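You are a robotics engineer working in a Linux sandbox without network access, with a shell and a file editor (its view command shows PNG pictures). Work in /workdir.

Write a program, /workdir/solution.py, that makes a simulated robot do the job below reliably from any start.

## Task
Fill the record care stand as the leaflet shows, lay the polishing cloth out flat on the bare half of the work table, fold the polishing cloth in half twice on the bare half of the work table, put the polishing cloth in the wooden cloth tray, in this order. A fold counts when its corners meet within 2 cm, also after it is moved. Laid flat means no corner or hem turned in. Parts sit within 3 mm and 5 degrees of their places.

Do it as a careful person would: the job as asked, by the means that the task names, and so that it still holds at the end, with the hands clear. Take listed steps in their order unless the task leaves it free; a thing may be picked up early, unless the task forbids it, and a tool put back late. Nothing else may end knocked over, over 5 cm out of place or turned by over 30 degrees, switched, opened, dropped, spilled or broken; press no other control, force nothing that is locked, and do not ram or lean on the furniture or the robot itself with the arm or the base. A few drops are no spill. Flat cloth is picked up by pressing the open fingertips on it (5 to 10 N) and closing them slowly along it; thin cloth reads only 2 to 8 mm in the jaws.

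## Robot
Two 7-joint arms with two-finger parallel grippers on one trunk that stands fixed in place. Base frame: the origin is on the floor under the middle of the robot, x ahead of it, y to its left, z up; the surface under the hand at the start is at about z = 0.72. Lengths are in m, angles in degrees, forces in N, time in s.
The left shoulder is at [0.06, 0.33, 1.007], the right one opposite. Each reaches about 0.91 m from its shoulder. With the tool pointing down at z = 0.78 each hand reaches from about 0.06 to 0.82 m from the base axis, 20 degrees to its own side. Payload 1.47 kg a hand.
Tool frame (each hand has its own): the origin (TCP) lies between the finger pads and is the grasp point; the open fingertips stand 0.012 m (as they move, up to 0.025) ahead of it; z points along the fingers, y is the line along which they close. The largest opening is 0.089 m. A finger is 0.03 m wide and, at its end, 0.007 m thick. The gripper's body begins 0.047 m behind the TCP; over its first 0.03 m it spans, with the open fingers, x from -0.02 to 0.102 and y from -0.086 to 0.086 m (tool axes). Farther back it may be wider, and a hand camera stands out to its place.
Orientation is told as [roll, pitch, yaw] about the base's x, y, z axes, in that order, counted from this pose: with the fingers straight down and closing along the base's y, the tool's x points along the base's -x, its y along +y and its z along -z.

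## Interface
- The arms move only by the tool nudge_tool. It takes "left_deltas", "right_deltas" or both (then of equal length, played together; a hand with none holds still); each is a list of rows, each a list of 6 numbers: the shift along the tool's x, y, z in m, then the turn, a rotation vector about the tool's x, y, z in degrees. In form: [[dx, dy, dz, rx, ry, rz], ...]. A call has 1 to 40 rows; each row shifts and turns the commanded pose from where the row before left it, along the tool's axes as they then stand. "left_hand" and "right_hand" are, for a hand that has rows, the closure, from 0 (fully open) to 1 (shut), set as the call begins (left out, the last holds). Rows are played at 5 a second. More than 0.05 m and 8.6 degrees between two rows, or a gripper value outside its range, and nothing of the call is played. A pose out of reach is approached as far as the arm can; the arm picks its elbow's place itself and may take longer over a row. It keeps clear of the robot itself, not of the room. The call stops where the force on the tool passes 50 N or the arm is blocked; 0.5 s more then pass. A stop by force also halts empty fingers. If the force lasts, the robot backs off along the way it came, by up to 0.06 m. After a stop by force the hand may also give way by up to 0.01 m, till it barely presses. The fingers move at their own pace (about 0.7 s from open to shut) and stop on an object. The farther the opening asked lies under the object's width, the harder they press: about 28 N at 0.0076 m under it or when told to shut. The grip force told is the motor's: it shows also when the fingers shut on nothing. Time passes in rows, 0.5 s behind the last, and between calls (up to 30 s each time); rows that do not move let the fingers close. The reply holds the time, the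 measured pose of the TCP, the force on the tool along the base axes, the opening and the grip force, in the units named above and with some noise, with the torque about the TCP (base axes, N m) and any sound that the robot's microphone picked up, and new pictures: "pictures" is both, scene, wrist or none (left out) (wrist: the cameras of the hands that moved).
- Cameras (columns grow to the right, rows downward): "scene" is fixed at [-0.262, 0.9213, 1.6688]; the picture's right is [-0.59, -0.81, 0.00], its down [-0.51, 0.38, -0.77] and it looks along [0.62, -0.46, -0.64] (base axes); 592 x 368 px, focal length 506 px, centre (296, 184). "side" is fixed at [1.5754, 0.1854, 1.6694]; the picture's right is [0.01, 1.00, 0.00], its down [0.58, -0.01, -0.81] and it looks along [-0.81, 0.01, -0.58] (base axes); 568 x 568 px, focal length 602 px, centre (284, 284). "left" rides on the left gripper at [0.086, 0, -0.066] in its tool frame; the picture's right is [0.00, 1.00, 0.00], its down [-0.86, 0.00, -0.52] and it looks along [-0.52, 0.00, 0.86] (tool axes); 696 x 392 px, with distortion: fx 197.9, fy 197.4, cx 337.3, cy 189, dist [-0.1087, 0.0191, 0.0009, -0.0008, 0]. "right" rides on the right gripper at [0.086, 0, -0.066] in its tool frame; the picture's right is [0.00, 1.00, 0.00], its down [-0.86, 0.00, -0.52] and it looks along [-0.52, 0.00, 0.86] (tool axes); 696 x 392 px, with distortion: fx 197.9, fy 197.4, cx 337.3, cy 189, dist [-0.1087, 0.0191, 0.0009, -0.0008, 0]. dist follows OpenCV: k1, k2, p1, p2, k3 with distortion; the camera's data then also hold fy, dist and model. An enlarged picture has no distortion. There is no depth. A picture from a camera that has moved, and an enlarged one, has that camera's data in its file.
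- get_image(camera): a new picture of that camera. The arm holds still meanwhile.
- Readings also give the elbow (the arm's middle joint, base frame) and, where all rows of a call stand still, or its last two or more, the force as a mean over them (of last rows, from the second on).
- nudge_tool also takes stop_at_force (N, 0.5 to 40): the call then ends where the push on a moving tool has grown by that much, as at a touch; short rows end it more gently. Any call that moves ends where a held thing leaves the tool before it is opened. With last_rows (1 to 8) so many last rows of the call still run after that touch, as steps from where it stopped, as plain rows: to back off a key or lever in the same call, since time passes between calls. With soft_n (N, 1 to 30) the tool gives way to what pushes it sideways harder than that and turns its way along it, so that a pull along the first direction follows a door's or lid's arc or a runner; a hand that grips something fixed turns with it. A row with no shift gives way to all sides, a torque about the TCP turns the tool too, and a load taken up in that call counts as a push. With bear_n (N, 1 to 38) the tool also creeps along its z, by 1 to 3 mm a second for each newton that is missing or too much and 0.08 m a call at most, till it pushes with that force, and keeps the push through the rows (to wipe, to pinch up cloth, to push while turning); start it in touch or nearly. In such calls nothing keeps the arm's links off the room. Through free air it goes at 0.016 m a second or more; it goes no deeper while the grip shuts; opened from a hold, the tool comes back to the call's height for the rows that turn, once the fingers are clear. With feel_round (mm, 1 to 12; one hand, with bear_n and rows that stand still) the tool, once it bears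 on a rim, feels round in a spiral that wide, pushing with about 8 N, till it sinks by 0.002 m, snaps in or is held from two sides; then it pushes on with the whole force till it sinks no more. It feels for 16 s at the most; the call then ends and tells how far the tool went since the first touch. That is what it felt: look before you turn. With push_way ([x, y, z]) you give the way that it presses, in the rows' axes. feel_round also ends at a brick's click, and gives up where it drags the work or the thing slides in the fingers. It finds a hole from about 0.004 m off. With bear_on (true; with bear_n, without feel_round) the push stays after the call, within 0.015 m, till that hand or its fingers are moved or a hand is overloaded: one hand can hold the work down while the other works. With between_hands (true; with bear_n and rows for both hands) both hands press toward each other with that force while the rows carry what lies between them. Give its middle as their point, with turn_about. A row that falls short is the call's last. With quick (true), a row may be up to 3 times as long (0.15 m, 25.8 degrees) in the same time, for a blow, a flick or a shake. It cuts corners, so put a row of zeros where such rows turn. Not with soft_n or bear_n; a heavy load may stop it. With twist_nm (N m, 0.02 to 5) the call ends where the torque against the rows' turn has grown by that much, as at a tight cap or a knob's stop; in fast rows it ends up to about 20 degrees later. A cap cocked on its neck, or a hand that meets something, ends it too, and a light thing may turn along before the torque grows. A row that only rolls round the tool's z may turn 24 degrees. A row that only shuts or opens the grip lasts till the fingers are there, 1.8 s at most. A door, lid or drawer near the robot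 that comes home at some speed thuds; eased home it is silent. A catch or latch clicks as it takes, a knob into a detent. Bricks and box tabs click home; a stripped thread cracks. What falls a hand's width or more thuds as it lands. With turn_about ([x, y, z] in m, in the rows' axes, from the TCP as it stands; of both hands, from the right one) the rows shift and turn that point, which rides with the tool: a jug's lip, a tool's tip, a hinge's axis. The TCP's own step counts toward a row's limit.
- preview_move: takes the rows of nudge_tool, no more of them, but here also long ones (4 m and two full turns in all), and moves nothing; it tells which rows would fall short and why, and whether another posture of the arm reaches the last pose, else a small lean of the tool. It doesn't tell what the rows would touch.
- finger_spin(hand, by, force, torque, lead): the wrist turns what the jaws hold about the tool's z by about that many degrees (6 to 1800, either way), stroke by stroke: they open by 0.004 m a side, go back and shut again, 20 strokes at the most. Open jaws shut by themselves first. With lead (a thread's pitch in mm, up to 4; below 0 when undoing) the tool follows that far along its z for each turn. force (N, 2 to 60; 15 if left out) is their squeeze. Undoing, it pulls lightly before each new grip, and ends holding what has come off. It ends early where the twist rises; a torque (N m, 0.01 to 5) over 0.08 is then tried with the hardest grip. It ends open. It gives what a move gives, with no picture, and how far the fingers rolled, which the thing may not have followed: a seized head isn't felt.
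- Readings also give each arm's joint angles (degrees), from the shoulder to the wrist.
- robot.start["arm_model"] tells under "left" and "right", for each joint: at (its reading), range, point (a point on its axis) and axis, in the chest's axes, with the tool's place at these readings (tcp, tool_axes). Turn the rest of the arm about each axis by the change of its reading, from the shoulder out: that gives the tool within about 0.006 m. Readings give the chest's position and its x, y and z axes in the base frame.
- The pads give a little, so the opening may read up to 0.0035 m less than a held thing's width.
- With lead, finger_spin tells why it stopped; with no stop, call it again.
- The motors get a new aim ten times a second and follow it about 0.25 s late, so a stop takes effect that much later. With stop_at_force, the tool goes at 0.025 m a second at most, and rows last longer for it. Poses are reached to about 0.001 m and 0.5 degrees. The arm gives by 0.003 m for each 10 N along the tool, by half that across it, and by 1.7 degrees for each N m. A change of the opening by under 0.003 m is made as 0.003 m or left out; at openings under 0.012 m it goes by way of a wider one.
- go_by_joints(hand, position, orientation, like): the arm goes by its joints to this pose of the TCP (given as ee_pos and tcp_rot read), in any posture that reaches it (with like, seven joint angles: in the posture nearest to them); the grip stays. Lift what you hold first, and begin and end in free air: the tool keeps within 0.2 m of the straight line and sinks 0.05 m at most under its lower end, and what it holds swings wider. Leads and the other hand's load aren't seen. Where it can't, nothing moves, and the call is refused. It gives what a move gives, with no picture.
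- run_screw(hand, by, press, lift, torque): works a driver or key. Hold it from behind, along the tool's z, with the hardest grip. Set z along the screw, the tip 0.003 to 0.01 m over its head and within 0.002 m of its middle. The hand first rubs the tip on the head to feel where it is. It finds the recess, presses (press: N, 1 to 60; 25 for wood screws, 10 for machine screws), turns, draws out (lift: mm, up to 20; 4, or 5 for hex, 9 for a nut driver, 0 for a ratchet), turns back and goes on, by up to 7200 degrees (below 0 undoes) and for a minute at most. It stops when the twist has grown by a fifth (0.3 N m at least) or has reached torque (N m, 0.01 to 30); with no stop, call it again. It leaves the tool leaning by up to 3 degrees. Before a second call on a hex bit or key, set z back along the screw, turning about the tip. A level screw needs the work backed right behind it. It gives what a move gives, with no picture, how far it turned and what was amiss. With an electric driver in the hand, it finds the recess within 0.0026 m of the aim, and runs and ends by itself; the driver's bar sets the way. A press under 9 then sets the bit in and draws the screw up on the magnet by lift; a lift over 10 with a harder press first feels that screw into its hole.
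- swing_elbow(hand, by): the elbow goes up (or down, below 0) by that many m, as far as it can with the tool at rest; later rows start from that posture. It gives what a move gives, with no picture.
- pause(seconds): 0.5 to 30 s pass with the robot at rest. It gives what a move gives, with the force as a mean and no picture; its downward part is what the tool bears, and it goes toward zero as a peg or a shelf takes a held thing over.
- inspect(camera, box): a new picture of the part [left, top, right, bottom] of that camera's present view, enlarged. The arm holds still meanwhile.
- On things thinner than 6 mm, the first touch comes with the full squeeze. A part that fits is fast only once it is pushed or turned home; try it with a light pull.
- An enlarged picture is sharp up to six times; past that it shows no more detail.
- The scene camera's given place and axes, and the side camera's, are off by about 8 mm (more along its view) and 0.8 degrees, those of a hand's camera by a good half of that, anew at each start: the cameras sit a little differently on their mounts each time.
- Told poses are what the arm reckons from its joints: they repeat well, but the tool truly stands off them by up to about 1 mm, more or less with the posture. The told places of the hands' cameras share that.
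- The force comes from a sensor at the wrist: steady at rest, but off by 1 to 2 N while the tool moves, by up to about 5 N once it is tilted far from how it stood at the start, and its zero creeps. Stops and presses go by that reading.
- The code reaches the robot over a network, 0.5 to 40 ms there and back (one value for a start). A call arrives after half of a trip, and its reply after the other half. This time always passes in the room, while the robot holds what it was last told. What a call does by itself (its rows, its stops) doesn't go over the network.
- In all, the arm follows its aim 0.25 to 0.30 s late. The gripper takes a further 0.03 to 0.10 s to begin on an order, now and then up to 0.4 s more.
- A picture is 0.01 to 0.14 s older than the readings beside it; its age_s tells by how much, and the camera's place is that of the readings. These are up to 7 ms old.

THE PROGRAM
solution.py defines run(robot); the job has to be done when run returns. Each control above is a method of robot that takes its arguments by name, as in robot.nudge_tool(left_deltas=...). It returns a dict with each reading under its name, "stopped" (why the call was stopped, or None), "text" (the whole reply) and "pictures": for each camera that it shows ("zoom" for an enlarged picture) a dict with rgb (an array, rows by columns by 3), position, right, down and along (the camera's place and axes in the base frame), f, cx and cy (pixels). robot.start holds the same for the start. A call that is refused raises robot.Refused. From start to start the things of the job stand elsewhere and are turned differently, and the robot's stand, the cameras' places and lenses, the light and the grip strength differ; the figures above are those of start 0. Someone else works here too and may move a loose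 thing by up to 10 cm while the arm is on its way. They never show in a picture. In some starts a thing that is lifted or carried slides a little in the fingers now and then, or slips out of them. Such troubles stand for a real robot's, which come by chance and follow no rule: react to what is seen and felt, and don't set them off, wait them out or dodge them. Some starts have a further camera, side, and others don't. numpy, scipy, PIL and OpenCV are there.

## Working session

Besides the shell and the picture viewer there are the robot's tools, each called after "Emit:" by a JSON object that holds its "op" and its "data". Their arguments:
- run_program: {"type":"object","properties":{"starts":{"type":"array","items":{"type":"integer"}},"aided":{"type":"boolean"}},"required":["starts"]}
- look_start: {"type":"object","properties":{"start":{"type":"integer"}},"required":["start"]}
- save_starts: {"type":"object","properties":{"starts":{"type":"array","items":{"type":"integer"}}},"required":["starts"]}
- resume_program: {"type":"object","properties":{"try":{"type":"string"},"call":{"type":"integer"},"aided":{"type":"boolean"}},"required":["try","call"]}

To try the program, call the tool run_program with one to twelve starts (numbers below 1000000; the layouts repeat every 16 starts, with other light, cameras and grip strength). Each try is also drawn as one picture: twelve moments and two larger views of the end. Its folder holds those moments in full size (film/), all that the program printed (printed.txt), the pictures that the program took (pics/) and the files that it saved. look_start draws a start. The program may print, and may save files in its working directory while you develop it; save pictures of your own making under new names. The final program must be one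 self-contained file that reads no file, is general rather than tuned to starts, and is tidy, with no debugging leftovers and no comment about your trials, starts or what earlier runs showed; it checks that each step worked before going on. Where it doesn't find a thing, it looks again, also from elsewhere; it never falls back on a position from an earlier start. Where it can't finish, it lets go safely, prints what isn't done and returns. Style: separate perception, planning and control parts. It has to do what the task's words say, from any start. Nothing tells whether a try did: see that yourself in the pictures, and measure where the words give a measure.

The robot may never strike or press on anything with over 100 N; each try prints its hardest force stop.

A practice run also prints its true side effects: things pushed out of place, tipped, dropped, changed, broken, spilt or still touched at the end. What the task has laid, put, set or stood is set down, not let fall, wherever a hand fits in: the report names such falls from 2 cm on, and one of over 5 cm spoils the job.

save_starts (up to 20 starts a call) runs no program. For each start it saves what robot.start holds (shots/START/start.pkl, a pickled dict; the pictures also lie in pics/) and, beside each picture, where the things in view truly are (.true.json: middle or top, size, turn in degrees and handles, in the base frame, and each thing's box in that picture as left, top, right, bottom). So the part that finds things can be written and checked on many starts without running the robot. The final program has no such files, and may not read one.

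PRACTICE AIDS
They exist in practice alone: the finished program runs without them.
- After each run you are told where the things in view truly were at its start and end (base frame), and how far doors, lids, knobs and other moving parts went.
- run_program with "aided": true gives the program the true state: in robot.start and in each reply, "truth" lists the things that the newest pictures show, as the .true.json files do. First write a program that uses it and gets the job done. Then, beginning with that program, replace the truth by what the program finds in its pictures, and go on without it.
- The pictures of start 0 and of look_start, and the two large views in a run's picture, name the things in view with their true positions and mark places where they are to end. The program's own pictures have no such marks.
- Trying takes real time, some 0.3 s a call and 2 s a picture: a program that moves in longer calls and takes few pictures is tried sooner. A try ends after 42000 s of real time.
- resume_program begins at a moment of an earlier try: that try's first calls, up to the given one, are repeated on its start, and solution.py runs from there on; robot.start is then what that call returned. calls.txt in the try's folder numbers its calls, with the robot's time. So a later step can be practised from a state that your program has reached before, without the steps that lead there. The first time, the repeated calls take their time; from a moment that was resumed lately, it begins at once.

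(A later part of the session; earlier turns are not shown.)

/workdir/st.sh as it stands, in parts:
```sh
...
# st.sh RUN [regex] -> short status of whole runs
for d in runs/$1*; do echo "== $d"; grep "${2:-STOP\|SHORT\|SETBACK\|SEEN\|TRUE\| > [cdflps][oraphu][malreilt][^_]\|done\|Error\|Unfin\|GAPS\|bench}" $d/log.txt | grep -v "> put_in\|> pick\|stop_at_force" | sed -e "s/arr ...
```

View /workdir/v/a.png

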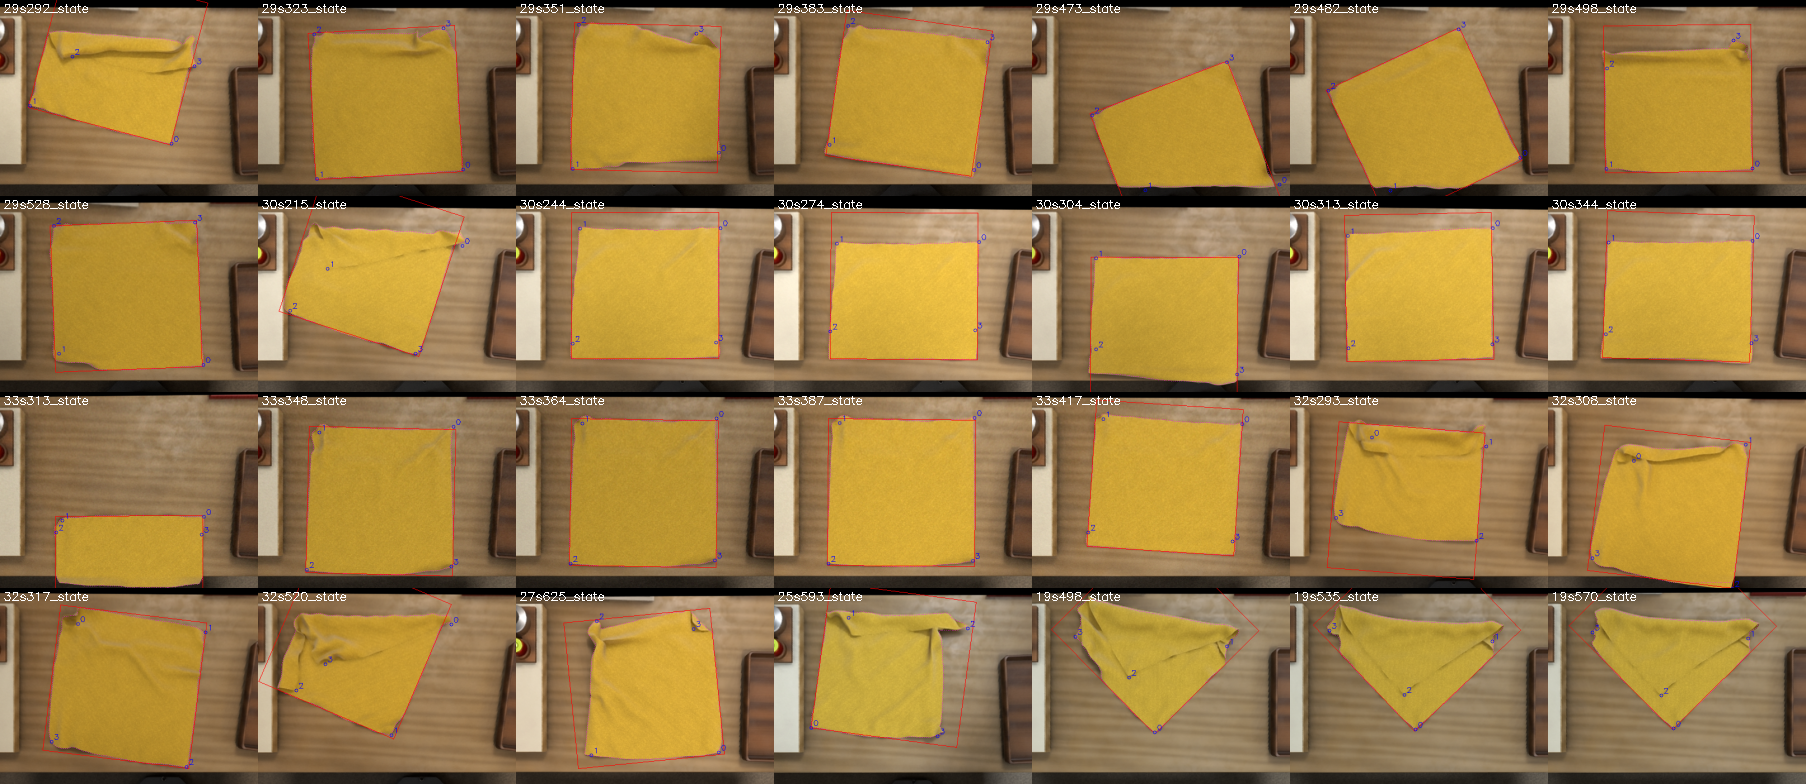

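```bash
cd /workdir && grep -c SHORT runs/082*/log.txt; for s in 29 30; do awk '/> draw_out/{n++} n==2' runs/082_start$s/log.txt | grep "#" | sed -n '8,13p' | cut -c1-150; done; echo; grep -h "hand': 1.0, 'bear_n': 10" runs/082*/log.txt | grep -o "gap [0-9.]* g[0-9]*" | sort -k2 -n | awk '{printf "%s/%s ",$2,$3}' | cut -c1-1500; echo; awk '/> lay_by_near/{n++} n==6' runs/082_start29/log.txt | grep "#" | sed -n '12,30p' | sed -e "s/ F\[[^]]*\]//g" -e "s/'[a-z]*_hand': [0-9.]*,\? \?//g" -e 's/  */ /g; s/\. / /g; s/nudge //; s/{} //' | cut -c1-150
```

```text
runs/082_start18/log.txt:0
runs/082_start19/log.txt:0
runs/082_start25/log.txt:0
runs/082_start27/log.txt:0
runs/082_start29/log.txt:0
runs/082_start30/log.txt:0
runs/082_start32/log.txt:0
runs/082_start33/log.txt:0
273.9 #153 nudge 3 {'bear_n': 10} r [ 612.1 -109.9  747.1] [  -1.1    0.5 -124.8] gap 30.4 g1 F[-2.1 -0.6 10.8] 
275.1 #154 nudge 3 {'right_hand': 0.75, 'bear_n': 10} r [ 611.9 -109.3  747.7] [  -1.2    0.7 -124.7] gap 20.7 g1 F[-1.2 -0.2 10.1] 
276.9 #155 nudge 3 {'right_hand': 1.0, 'bear_n': 10} r [ 611.6 -109.3  747.4] [  -1.8    0.5 -125. ] gap 1.5 g1 F[-0.4  0.5  8.6] 
284.5 #156 nudge 35  r [ 466.4 -267.   789.9] [  -0.2   -0.4 -125.2] gap 0.0 g23 F[ 0.2 -0.3  0.1] 
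288.3 #157 nudge 16 {'left_hand': 1.0} l [ 477.2   42.7 1079. ] [ 0.  -2.9 -0.1] gap 0.0 g23 F[ 0.2 -0.3  0.2] 
288.3 #158 look left
269.5 #149 nudge 3 {'bear_n': 10} r [673.7  32.7 746. ] [ -0.1  -0.2 -32.8] gap 30.0 g1 F[-2.2 -1.2 10.8] 
270.7 #150 nudge 3 {'bear_n': 10} r [673.6  32.8 745.9] [ -0.4  -0.1 -32.8] gap 30.0 g1 F[-1.2  0.1  9.8] 
271.9 #151 nudge 3 {'right_hand': 0.75, 'bear_n': 10} r [674.4  32.5 746.5] [ -0.1   0.  -32.9] gap 20.3 g1 F[-1.  -0.4 10.4] 
273.7 #152 nudge 3 {'right_hand': 1.0, 'bear_n': 10} r [674.4  32.4 746. ] [  0.2  -0.1 -32.9] gap 1.5 g2 F[-0.4  0.4  9.3] 
281.5 #153 nudge 36  r [ 467.  -109.6  789. ] [ -0.7  -0.1 -32.9] gap 0.8 g0 F[-0.5 -0.1 -0.1] 
284.9 #154 nudge 14 {'left_hand': 1.0} l [ 479.2  200.7 1079.3] [ 0.2 -3.3 -0.2] gap 0.0 g22 F[0.3 0.7 0.1] 

0.0/g17 0.0/g18 0.0/g2 0.0/g22 0.0/g22 0.0/g23 0.5/g2 0.9/g27 1.2/g2 1.2/g28 1.5/g1 1.5/g2 1.5/g5 1.5/g6 1.6/g28 1.7/g28 1.7/g3 1.9/g10 1.9/g28 1.9/g28 1.9/g28 1.9/g29 1.9/g4 1.9/g9 2.0/g10 2.0/g11 2.0/g15 2.0/g27 2.0/g28 2.0/g28 2.0/g28 2.0/g9 2.1/g10 2.1/g2 2.1/g27 2.1/g3 2.1/g6 2.4/g10 2.4/g11 2.4/g2 2.4/g2 2.4/g22 2.4/g22 2.4/g28 2.4/g28 2.4/g28 2.4/g3 2.4/g3 2.4/g4 2.4/g4 2.4/g4 2.4/g4 2.4/g5 2.4/g5 2.4/g5 2.4/g6 2.4/g6 2.4/g6 2.4/g6 2.4/g6 2.4/g6 2.4/g7 2.4/g7 2.4/g8 2.4/g8 2.4/g9 2.5/g11 2.5/g3 2.5/g3 2.5/g4 2.5/g4 2.5/g4 2.5/g5 2.5/g5 2.5/g5 2.5/g5 2.5/g5 2.5/g5 2.5/g5 2.5/g5 2.5/g5 2.5/g5 2.5/g6 2.5/g6 2.5/g7 2.5/g7 2.7/g13 2.7/g13 2.7/g27 2.7/g3 2.7/g4 2.7/g5 2.7/g6 2.7/g8 2.8/g3 2.8/g3 2.8/g6 2.9/g12 2.9/g22 2.9/g27 2.9/g28 2.9/g4 2.9/g4 2.9/g5 2.9/g7 2.9/g7 2.9/g7 2.9/g8 2.9/g9 2.9/g9 3.1/g11 3.1/g28 3.2/g28 3.2/g4 3.2/g4 3.2/g4 3.2/g4 3.2/g6 3.2/g6 3.2/g6 3.2/g6 3.2/g6 3.2/g6 3.2/g7 3.2/g8 3.3/g3 3.3/g4 3.5/g13 3.5/g28 3.5/g28 3.5/g3 3.5/g4 3.5/g4 3.5/g7 3.5/g8 3.5/g8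 3.5/g9 3.6/g10 3.6/g18 3.6/g27 3.6/g28 3.6/g28 3.6/g4 3.6/g5 3.6/g5 3.6/g6 3.6/g6 3.6/g7 3.6/g7 3.6/g9 3.9/g10 3.9/g27 3.9/g7 4.0/g11 4.0/g2 4.0/g28 4.0/g7 4.0/g8 4.0/g8 4.1/g8 4.1/g8 4.3/g5 4.4/g10 4.4/g4 4.4/g5 4.4/g6 4.4/g7 4.5/g3 4.5/g3 4.5/g4 4.5/g6 4.5/g8 4.7/g7 4.8/g4 4.8/g5 4.8/g6 4.8/g8 4.8/g8 5.1/g5 5.1/g5 5.3/g17 5.3/g2 5.3/g3 5.7/g6 6.0/g3 6.0/g6 6.0/g8 6.0/g8 6.4/g14 6.5/g12 6.5/g15 6.7/g11 6.8/g7 6.9/g23 7.2/g11 7.2/g24 7.3/g6 7.7/g12 7.7/g23 7.7/g25 7.9/g10 8.0/g18 8.3/g27 8.4/g24 8.4

858.9 #456 2 l [306 173.3 751.7] [-0.2 0.1 89.9] gap 29.6 g0 
860.6 #457 6 l [294.2 172.5 812.5] [ 0.1 -0.2 89.9] gap 29.6 g0 
862.8 #458 8 l [469.9 174 778.4] [ 0.3 0 89.9] gap 0.0 g22 
863.6 #459 1 l [469.6 174.5 774.1] [-0.4 0 89.8] gap 0.0 g23 
865.4 #460 6 l [470 174.4 748.4] [-0.2 0 89.8] gap 0.0 g23 
866.4 #461 2 {'bear_n': 4} l [469.7 174.1 745.6] [-0.2 0.1 89.8] gap 0.0 g23 
867.6 #462 2 r [305.1 -83.4 752.1] [ 0.1 0.1 -90 ] gap 29.6 g0 
869.4 #463 6 r [293.5 -83.8 812.5] [ -0.1 -0.1 -89.9] gap 29.6 g0 
871.5 #464 8 r [469.4 -86.3 779 ] [ 0.1 0.1 -90.4] gap 0.0 g22 
872.3 #465 1 r [468.6 -85 774.7] [ -0.2 -0.2 -89.8] gap 0.0 g23 
874.1 #466 6 r [469.2 -87.1 748 ] [ 0.1 0.1 -90.4] gap 0.0 g22 
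875.1 #467 2 {'bear_n': 4} r [470.2 -86.4 745.7] [ 0.2 0.2 -90.4] gap 0.0 g23 
876.1 #468 2 {'bear_n': 4} r [470 -86.6 745.6] [ 0.2 0.2 -90.3] gap 0.0 g23 
878.9 #469 11 {'bear_n': 4} l [579.2 174 744.5] [ 0.1 0 89.9] gap 0.0 g22 r [579.6 -87.2 745.6] [ 0.1 0.2 -90.3] gap 0.0 g23 
880.3 #470 4 l [579.8 174.2 793.3] [ 0 0 89.9] gap 0.0 g23 r [578.9 -87.2 794.3] [ 0.2 0.2 -90.3] gap 0.0 g23 
883.8 #471 15 r [ 360.1 -359.7 1050.4] [ 0 0 -50.3] gap 0.0 g23 
887.8 #472 17 l [ 479.4 44.4 1079.7] [-0.1 -3.1 -0.2] gap 0.0 g23 
887.8 #473 look left
891.8 #474 16 l [463.8 -5.6 779.2] [ 0.1 0.1 89.8] gap 0.0 g23 
```

```bash
cd /workdir && wc -l src/*.py && cat src/i_cloth.py
```

```text
   14 src/a_head.py
  204 src/b_geometry.py
  121 src/b_things.py
  334 src/c_edges.py
  123 src/d_cloth.py
  128 src/e_plan.py
  164 src/f_cloth.py
  104 src/g_control.py
  300 src/h_stand.py
  461 src/i_cloth.py
   10 src/z_run.py
 1963 total
# ======================================================================================
# The job, steps 2 to 4: the cloth
# ======================================================================================

RESTING = {"left": Pose([0.34, 0.58, 1.05], tool_axes(0, 0, 80)), "right": Pose([0.36, -0.36, 1.05], tool_axes(0, 0, -50))}
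BENCH_LOOKS = (([0.07, 0.0, 0.42], 0), ([0.20, 0.10, 0.33], 25), ([0.03, 0.14, 0.44], 10))
BENCH_MIDDLE = np.array([0.18, 0.0, 0.0])
BOTH = ("left", "right")
ROUNDS = 16


class Bench:
    """The bare strip of table between the board and the tray, and the hands' moves over it. Places are given
    in its frame: from the middle of its near edge, x into the table, y to the left, z up from the top."""

    def __init__(self, rig, board):
        self.rig = rig
        self.board = board
        self.frame = Pose(at_height(board.world([-0.2, -0.33, 0]), TABLE_Z), board.axes)
        self.tray = None
        self.width = 0.0
        self.holding = set()
        self.free_torques = {}

    def survey(self):
        """Finds the table's edge and the tray, and centres the frame between the tray and the board."""
        for eye, yaw in BENCH_LOOKS:
            self.bring_camera(eye, [0.12, 0, 0], yaw)
            view = self.rig.look("left", self.frame.world([[x, y, 0] for x in (-0.08, 0.3) for y in (-0.5, 0.25)]))
            edge = find_table_edge(view, self.board)
            self.tray = edge and find_tray(view, edge)
            if self.tray:
                right, left = edge.local(self.tray.skin(0.05))[:, 1].max(), edge.local(self.board.skin(0.05))[:, 1].min()
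                self.frame, self.width = edge.carrying(Pose([0, (left + right) / 2, 0])), left - right
                return
        raise Unfinished("the table's edge and the wooden cloth tray weren't found")

    def tray_lane(self):
        """The tray's middle, with x pointing from the bare strip into the tray."""
        tray = self.frame.relative(self.tray)
        return Pose(tray.at, about_up(wrapped(heading(tray.axes[:, 0]), 90) - 90))

    # ---- looking ----

    def bring_camera(self, eye, target, yaw):
        pose = look_pose("left", self.frame.world(eye), self.frame.world(target), heading(self.frame.axes[:, 0]) + yaw)
        self.travel({"left": pose}, 0.16, {"left": 0.0})

    def view(self, look, middle):
        """A view of the table about a middle, from one of the BENCH_LOOKS or from part of the way toward that middle."""
        eye, yaw = BENCH_LOOKS[look]
        self.bring_camera(eye + 0.45 * middle * LEFTWARD, middle + AHEAD * 0.02, yaw)
        return self.rig.look("left", self.frame.world(middle + [[x, y, 0] for x in (-0.21, 0.2) for y in (-0.27, 0.27)]))

    def follow_tray(self):
        """Brings the tray's place up to date."""
        view = self.rig.look("left", around(self.tray.at, 0.22))
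        tray = fit_tray(view, self.tray) or find_tray(view, self.frame)
        if tray is None:
            self.survey()
        else:
            self.tray = tray

    def is_bare(self, point):
        """Whether the fingers have room on the table at a point."""
        return point[0] > 0.01 and min(body.distance(self.frame.world([point + UP * 0.003]))[0] for body in (self.tray, self.board)) > 0.03

    # ---- moving ----

    def move(self, paths, *pace, **options):
        stopped = self.rig.move(paths, *pace, **options)
        if stopped:
            raise Setback(stopped)

    def tip(self, side):
        return self.frame.local(fingertips(self.rig.pose(side), self.rig.gap(side)))

    def travel(self, goals, height, gaps=None):
        """Takes hands to their goals, with the TCP at least so high over the table on the way."""
        paths = {}
        for side, goal in goals.items():
            ends = [within_reach(side, Pose(at_height(pose.at, max(pose.at[2], TABLE_Z + height)), pose.axes))
                    for pose in (self.rig.pose(side), goal)]
            paths[side] = [ends[0], *between(side, *ends), goal]
        longest = max(map(len, paths.values()))
        self.move({side: [path[round(k * (len(path) - 1) / (longest - 1))] for k in range(longest)] for side, path in paths.items()},
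                  0.22, gaps, 1)

    def rest(self, *sides):
        self.travel({side: RESTING[side] for side in sides}, 0.2)

    def lead(self, tracks, speed, stance=None, **options):
        """Leads the fingertips of each hand along its track, in a stance or else with the yaw that it has."""
        def axes(side, point):
            return upright(side, self.rig.pose(side), point) if stance is None else self.frame.axes @ stance_axes(side, stance)

        return self.rig.move({side: [tip_pose(side, point, axes(side, point)) for point in self.frame.world(track)]
                              for side, track in tracks.items()}, speed, **options)

    def hover(self, poses, gap, clear=0.004, outline=None):
        """Brings the fingertips down to just over each hand's pose, making sure that the cloth still has its outline."""
        over = {side: pose.shifted(UP * 0.035) for side, pose in poses.items()}
        if len(poses) == 2:
            room = max(0.26 - apart(*(pose.at for pose in poses.values())), 0) / 2 * self.frame.axes[:, 1]
            over = {side: pose.shifted(SIDES[side] * room) for side, pose in over.items()}
        self.travel(over, 0.09, dict.fromkeys(poses, gap))
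        if outline and outline.disagreement(self.rig.look(next(iter(poses)))) > 0.001:
            raise Setback("the cloth has been moved")
        self.move({side: [pose.shifted(UP * 0.03)] for side, pose in poses.items()}, 0.07, rest=0)
        self.lower(poses, clear)

    def lower(self, poses, clear=0.004):
        """Lowers hands to just over their poses, and notes the torques that they feel in free air."""
        self.move({side: [pose.shifted(UP * clear)] for side, pose in poses.items()}, 0.07)
        self.free_torques.update({side: self.rig.torque(side) for side in poses})

    def touch(self, poses, gap, force, clear=0.004):
        """Brings the fingertips down at each hand's pose till they bear on the cloth."""
        self.hover(poses, gap, clear)
        self.bear(list(poses), force)

    def bear(self, sides, force):
        for _ in range(4):
            self.rig.hold(sides, 2, bear_n=force)
            if all(self.rig.force(side)[2] > 0.5 * force for side in sides):
                return
        raise Setback("the fingertips don't bear on the cloth")

    def imbalance(self, side):
        """The torque by which one fingertip bears more than the other."""
        return (self.rig.torque(side) - self.free_torques[side])[0]

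    def level(self, sides, force, gap=None):
        """Rolls hands that bear on the cloth so that both fingertips press alike, while the fingers go to the opening gap."""
        rows = {side: [[0.0, 0.0, 0.0, float(np.clip(3.0 * self.imbalance(side), -0.7, 0.7)), 0.0, 0.0], [0.0] * 6, [0.0] * 6] for side in sides}
        self.rig.play(rows, None if gap is None else dict.fromkeys(sides, gap), bear_n=force)

    def bear_evenly(self, sides, force):
        self.bear(sides, force)
        for _ in range(3):
            if max(abs(self.imbalance(side)) / self.rig.gap(side) for side in sides) < 0.15 * force:
                break
            self.level(sides, force)

    def gather(self, sides, opening, force=PINCH_FORCE):
        """Presses the open fingertips on the cloth and shuts them along it, step by step."""
        self.holding.update(sides)
        self.bear_evenly(sides, force)
        for gap in (*np.arange(opening - 0.008, 0.02, -0.008), 0.0):
            self.level(sides, force, gap)
        if min(self.rig.gap(side) for side in sides) < 0.0013:
            raise Setback("the fingers have shut on nothing")

    def pinch(self, poses, opening, clear=0.004, outline=None):
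        self.hover(poses, opening, clear, outline)
        self.gather(list(poses), opening)

    def open(self, sides, gap):
        self.rig.hold(sides, 2, gap)
        self.holding.difference_update(sides)

    def let_go(self, sides, gap=0.04, sweep=(0, 0, 0)):
        """Opens the fingers where they are, sweeps them aside and lifts them out of the cloth."""
        self.open(sides, gap)
        paths = {}
        for side in sides:
            pose = self.rig.pose(side)
            tip = fingertips(pose) + self.frame.axes @ sweep
            paths[side] = [tip_pose(side, tip, pose.axes), tip_pose(side, tip + UP * 0.06, upright(side, pose, tip))]
        self.move(paths, 0.1, rest=0)

    def put_down(self):
        """Brings whatever the hands hold low over the strip, and lets go of it there."""
        if self.holding:
            middle = np.mean([self.tip(side) for side in self.holding], axis=0)
            track = np.array([at_height(middle, max(middle[2], 0.06)), [0.27, 0, 0.06], [0.27, 0, 0.025]])
            self.lead({side: track + (self.tip(side) - middle) * LEFTWARD for side in self.holding}, 0.12, rest=1)
            self.let_go(list(self.holding))

    def press(self, points, force=4, clear=0.004):
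        """Presses each hand's shut fingers on the cloth at its point."""
        self.touch({side: tip_pose(side, self.frame.world(point), self.frame.axes @ stance_axes(side, WIDE))
                    for side, point in points.items()}, 0.0, force, clear)

    def lift_off(self, sides):
        self.move({side: [within_reach(side, self.rig.pose(side).shifted(UP * 0.05))] for side in sides}, 0.15, rest=0)

    def shift_cloth(self, start, goal):
        """Presses the left hand's open fingers on the cloth and slides and turns it from one pose to another."""
        turn = wrapped(heading(goal.axes[:, 0]) - heading(start.axes[:, 0]))
        shift = self.frame.world(goal.at) - self.frame.world(start.at)
        pose = pinch_pose("left", self.frame.world(start.at), heading(self.frame.carrying(start).axes[:, 1]), 0.08, 110 - turn / 2)
        if pose is None:
            raise Setback("the cloth is out of reach")
        self.touch({"left": pose}, 0.08, 5)
        pose = self.rig.pose("left")
        self.rig.move({"left": [Pose(pose.at + shift, about_up(turn) @ pose.axes)]}, 0.07, rest=1, bear_n=5)
        self.lift_off(["left"])

    def slide(self, shifts):
        """Slides the hands that press on the cloth, each by its shift, and lifts them off."""
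        ends = {side: fingertips(self.rig.pose(side)) + self.frame.axes @ shift for side, shift in shifts.items()}
        self.rig.move({side: [tip_pose(side, end, self.rig.pose(side).axes)] for side, end in ends.items()}, 0.07, rest=1, bear_n=4)
        self.lift_off(shifts)


class ClothWork:
    """Lays the cloth flat, folds it twice and puts it in the tray."""

    def __init__(self, rig, bench):
        self.rig = rig
        self.bench = bench
        self.folds = 0
        self.crease = 0.0
        self.is_put = False
        self.remedies = []

    def observe(self, looks=(0,), middle=BENCH_MIDDLE):
        if "right" not in self.bench.holding:
            self.bench.rest("right")
        views = [self.bench.view(look, middle) for look in looks]
        return Outline(views, self.bench.frame, middle + UP * (0.0015 + 0.0025 * self.folds))

    def find_cloth(self):
        """The cloth's outline, on the bare strip or in the tray, from one place after another."""
        middles = [BENCH_MIDDLE, at_height(self.bench.tray_lane().at, TRAY_FLOOR)]
        for look in range(len(BENCH_LOOKS)):
            for middle in middles[::-1] if self.is_put else middles:
                outline = self.observe((look,), middle)
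                if outline.area > 0.005:
                    return outline
        raise Unfinished("the polishing cloth isn't to be seen")

    def carry(self, tracks, speed, stance=None):
        """Leads the hands that hold the cloth, and makes sure that they still do."""
        stopped = self.bench.lead(tracks, speed, stance)
        if stopped:
            raise Setback(stopped)

    def carry_both(self, track, span, speed, stance=None, step=0.0):
        """Leads both hands along a track, so far apart along the bench's y, and the right one higher by step."""
        self.carry({"left": np.array(track) + [0, span / 2, 0], "right": np.array(track) + [0, -span / 2, step]}, speed, stance)

    def span(self):
        return apart(self.bench.tip("left"), self.bench.tip("right"))

    def midway(self):
        return (self.bench.tip("left") + self.bench.tip("right")) / 2

    # ---- laying flat ----

    def draw_out(self, outline):
        """Lifts a heap, by a corner if it shows one, and lays it out toward the tray in a long shape. The right hand keeps hold."""
        bench = self.bench
        places = [(point + 0.025 * inward, heading(inward) + 90, 0.007) for point, inward, _ in outline.spikes()]
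        places = [place for place in places if bench.is_bare(place[0])] + [(deepest_point(outline, bench.tray_lane()), 0, 0.03)]
        for point, closing, clear in places:
            pose = spike_pinch("right", bench.frame, point, closing, 0.03)
            if pose is not None:
                break
        else:
            raise Setback("the cloth is out of reach")
        bench.rest("left")
        bench.pinch({"right": pose}, 0.03, clear)
        self.carry({"right": [bench.tip("right") + UP * 0.1, [0.14, 0.06, 0.40], [0.14, 0.08, 0.40], [0.14, 0.02, 0.34],
                              [0.15, -0.2, 0.1], [0.15, -0.31, 0.05]]}, 0.17)

    def spread_from_held(self):
        """Takes a second point of the outline with the left hand, stretches the cloth and combs it over the table's edge."""
        bench, held = self.bench, self.bench.tip("right")
        spike = side_spike(self.observe(), held)
        pose = spike and spike_pinch("left", bench.frame, spike[0] + 0.028 * unit(spike[1] + unit(at_height(held - spike[0], 0))),
                                     heading(held - spike[0]), 0.04)
        if pose is None:
            raise Setback("the cloth shows no second place to take it by")
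        bench.pinch({"left": pose}, 0.04, clear=0.005)
        self.carry({side: [at_height(bench.tip(side), 0.08)] for side in BOTH}, 0.15)
        self.carry_both([[0.08, 0, 0.33]], self.span() - 0.01, 0.17)
        bench.lead({side: [[0.08, sign * 0.17, 0.33]] for side, sign in SIDES.items()}, 0.05, rest=0, stop_at_force=2.5)
        self.carry_both([[-0.05, 0, 0.33], [-0.05, 0, 0.2], [0.04, 0, 0.08], [0.14, 0, 0.04], [0.29, 0, 0.03], [0.3, 0, 0.015]],
                        self.span() - 0.006, 0.17)
        bench.let_go(BOTH)

    def lay_by_far_hem(self, pinches):
        """Lifts the cloth by its far hem and combs it over the table's edge, which opens the near hem."""
        self.bench.pinch(pinches, CREASE_OPENING)
        self.carry_both([self.midway() + [-0.01, 0, 0.05], [0.05, 0, 0.25], [-0.05, 0, 0.26], [-0.05, 0, 0.15], [0.04, 0, 0.06],
                         [0.26, 0, 0.025], [0.27, 0, 0.015]], self.span() - 0.002, 0.15, WIDE)
        self.bench.let_go(BOTH)

    def lay_by_near_hem(self, pinches):
        """Lifts the cloth by its near hem and lays it down toward the robot till that hem hangs over the table's edge.
        One hand after the other lets go and presses on the far part, and then both draw the hem back over the edge."""
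        bench = self.bench
        bench.pinch(pinches, CREASE_OPENING)
        span = self.span() - 0.002
        self.carry_both([self.midway() + [0.01, 0, 0.05], [0.2, 0, 0.2], [0.28, 0, 0.25], [0.315, 0, 0.25]], span, 0.15, WIDE)
        self.carry_both([[0.31, 0, 0.232], [0.27, 0, 0.222], [0.23, 0, 0.207], [0.19, 0, 0.18], [0.08, 0, 0.06], [0.03, 0, 0.028],
                         [-0.012, 0, 0.022], [-0.014, 0, 0.008]], span, 0.12, WIDE)
        for side, sign in SIDES.items():
            bench.let_go([side], 0.03, [-0.012, 0, 0])
            bench.press({side: [0.15, sign * 0.13, 0]})
        bench.slide(dict.fromkeys(BOTH, AHEAD * 0.11))

    def pull_in(self, outline):
        """Slides cloth that hangs over the table's edge onto the table."""
        self.bench.press({"left": outline.centre + AHEAD * 0.04})
        self.bench.slide({"left": np.array([np.clip(0.33 - outline.points[:, 0].max(), 0.02, 0.08), -outline.centre[1], 0])})

    def comb_near_hem(self, square):
        """Slides the near hem over the table's edge and back, which opens a corner that is tucked under."""
        def press_at(x):
            self.bench.press({side: [x, square.at[1] + sign * 0.13, 0] for side, sign in SIDES.items()})

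        hem = square.at[0] - HALF
        press_at(hem + 0.085)
        self.bench.slide(dict.fromkeys(BOTH, AHEAD * -(hem + 0.055)))
        press_at(0.19)
        self.bench.slide(dict.fromkeys(BOTH, np.array([0.075, -square.at[1], 0])))

    def press_corner(self, square, corner):
        """Presses down a corner that stands up."""
        side = "left" if corner[1] > 0 else "right"
        self.bench.press({side: square.world(corner * (HALF - 0.016))}, 10, 0.015)
        self.bench.lift_off([side])

    def flatten(self, outline, square):
        """Applies the remedy that the outline calls for, or a more thorough one where that has just been tried."""
        bench, recent = self.bench, self.remedies[-3:]
        wrong = faults(outline, square)
        near, far = (hem_pinches(bench.frame, outline, facing) for facing in (180, 0))
        is_square = outline.area > 0.93 * CLOTH_SIDE ** 2 and abs(heading(square.axes[:, 0])) < 6
        if outline.points[:, 0].min() < 0.001 and "pull" not in recent:
            self.remedies.append("pull")
            self.pull_in(outline)
        elif is_square and wrong[[0, 3]].max() > FLAT_WITHIN and "comb" not in recent:
            self.remedies.append("comb")
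            self.comb_near_hem(square)
        elif is_square and wrong.max() < 0.02 and "press" not in recent:
            self.remedies.append("press")
            for corner in CORNERS[wrong > FLAT_WITHIN]:
                self.press_corner(square, corner)
        elif near:
            self.remedies.append("near")
            self.lay_by_near_hem(near)
        elif far:
            self.remedies.append("far")
            self.lay_by_far_hem(far)
        else:
            self.remedies.append("spread")
            self.draw_out(self.observe((0, 1), outline.middle))
            self.spread_from_held()

    # ---- folding ----

    def fold_first(self, outline, square):
        """Lifts the cloth by its middle line, so that it hangs in half, and combs it over the table's edge as it lays it down."""
        bench = self.bench
        pinches = paired_pinches(bench.frame, square, CLOTH_SIDE)
        if not pinches:
            self.shift(square, Pose([HALF + 0.015, 0, 0]))
            return
        bench.pinch(pinches, CREASE_OPENING, outline=outline)
        span = self.span() - 0.001
        self.carry_both([self.midway() + UP * 0.06, self.midway() + UP * 0.16, [-0.04, 0, 0.16]], span, 0.15, WIDE)
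        self.carry_both([[-0.04, 0, 0.06], [0.0, 0, 0.03], [0.05, 0, 0.012], [0.16, 0, 0.005]], span, 0.12, WIDE)
        bench.open(BOTH, 0.018)
        self.folds, self.crease = 1, 0.0
        self.carry_both([[0.165, 0, 0.014], [0.183, 0, 0.012], [0.191, 0, 0.0015]], span, 0.06, WIDE)
        bench.lift_off(BOTH)

    def fold_second(self, outline, strip):
        """Folds the strip in the same way. The right hand goes first and raises a ridge beside the first crease,
        so that the left hand can gather both layers under that ridge beside the hems."""
        bench = self.bench
        line = bench.frame.carrying(strip).carrying(Pose(np.zeros(3), about_up(90)))
        ridge, gathering = close_pinch("right", line, CREASE_OPENING), close_pinch("left", line, GATHER_OPENING)
        bench.hover({"left": gathering.shifted(UP * 0.016), "right": ridge}, CREASE_OPENING, outline=outline)
        bench.gather(["right"], CREASE_OPENING)
        self.peek('ridge')
        drift = line.axes[:, 0] * line.local(fingertips(self.rig.pose("right")))[0]
        bench.move({"right": [ridge.shifted(drift + UP * 0.025)], "left": [gathering.shifted(drift + UP * 0.02)]}, 0.06, {"left": GATHER_OPENING})
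        bench.lower({"left": gathering.shifted(drift)})
        bench.gather(["left"], GATHER_OPENING, 6)
        self.peek('pinched')
        span, middle, lane = self.span() - 0.001, at_height(self.midway(), 0), self.midway() * LEFTWARD
        self.carry_both([middle + UP * 0.06, middle + UP * 0.15, lane + [-0.04, 0, 0.15]], span, 0.15, CLOSE, 0.0165)
        self.peek('hang')
        self.carry_both(lane + [[-0.04, 0, 0.05], [0.0, 0, 0.025], [0.05, 0, 0.008], [0.15, 0, 0.004]], span, 0.12, CLOSE, 0.0165)
        bench.open(BOTH, 0.018)
        self.folds, self.crease = 2, 0.0
        self.carry_both([self.midway() + UP * 0.06], span, 0.15, CLOSE)
        self.carry_both([self.midway() + UP * 0.04], 0.28, 0.2, CLOSE)

    def shift(self, pose, goal):
        self.bench.shift_cloth(pose, goal)
        self.crease = heading(goal.axes[:, 0])

    # ---- putting away ----

    def put_away(self, outline, packet):
        """Takes the folded cloth by its last crease and draws it over the rim into the tray."""
        bench, tray = self.bench, self.bench.tray_lane()
        bench.rest("left")
        bench.hover({"right": bench.frame.carrying(crease_pinch(packet))}, EDGE_OPENING, 0.005, outline)
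        bench.bear(["right"], 5)
        bench.holding.add("right")
        for gap in (EDGE_OPENING - 0.012, 0.0):
            self.rig.hold(["right"], 2, gap, bear_n=5)
        self.peek('taken')
        if not 0.0013 < self.rig.gap("right") < 0.008:
            bench.let_go(["right"], EDGE_OPENING)
            raise Setback("the fingers haven't taken the crease")
        rim, end, stance = -TRAY_ROOM / 2, HALF / 2 - 0.014, 90 - heading(tray.axes[:, 0])
        track = [[rim - 0.015, 0, 0.045], [rim + 0.03, 0, 0.045], [0, 0, 0.03], [end - 0.003, 0, 0.018], [end, 0, 0.012]]
        self.carry({"right": [bench.tip("right") + 0.012 * packet.axes[:, 0] + UP * 0.025, *tray.world(track)]}, 0.08, stance)
        self.is_put = True
        bench.let_go(["right"], 0.024)

    # ---- the order of things ----

    def take_next_step(self):
        """Looks how the cloth lies and takes the step that is due. Returns whether all is done."""
        outline = self.find_cloth()
        self.report(outline)
        if self.folds == 2:
            self.bench.follow_tray()
            if lies_in_tray(outline, self.bench.tray_lane()):
                return True
        folded = find_folded(outline, self.folds, self.crease) if self.folds and not self.is_put else None
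        if folded is None:
            self.folds, self.is_put = 0, False
            square = fit_oblong(outline, SIZES[0])
            if faults(outline, square).max() < FLAT_WITHIN:
                self.fold_first(outline, square)
            else:
                self.flatten(outline, square)
        elif self.folds == 1:
            goal = Pose([HALF + 0.018, -0.04, 0], about_up(-90))
            if lies_at(folded, goal, 0.015, 4):
                self.fold_second(outline, folded)
            else:
                self.shift(folded, goal)
        else:
            goal = self.bench.tray_lane().carrying(Pose([-(TRAY_ROOM + HALF) / 2 - 0.04, 0, 0]))
            if lies_at(folded, goal, 0.015, 6):
                self.put_away(outline, folded)
            else:
                self.shift(folded, goal)
        return False

    def finish(self):
        trouble = "the cloth doesn't come to lie as it should"
        for _ in range(ROUNDS):
            try:
                if self.take_next_step():
                    return
            except Setback as setback:
                trouble = str(setback)
                self.bench.put_down()
        raise Unfinished(trouble)
```

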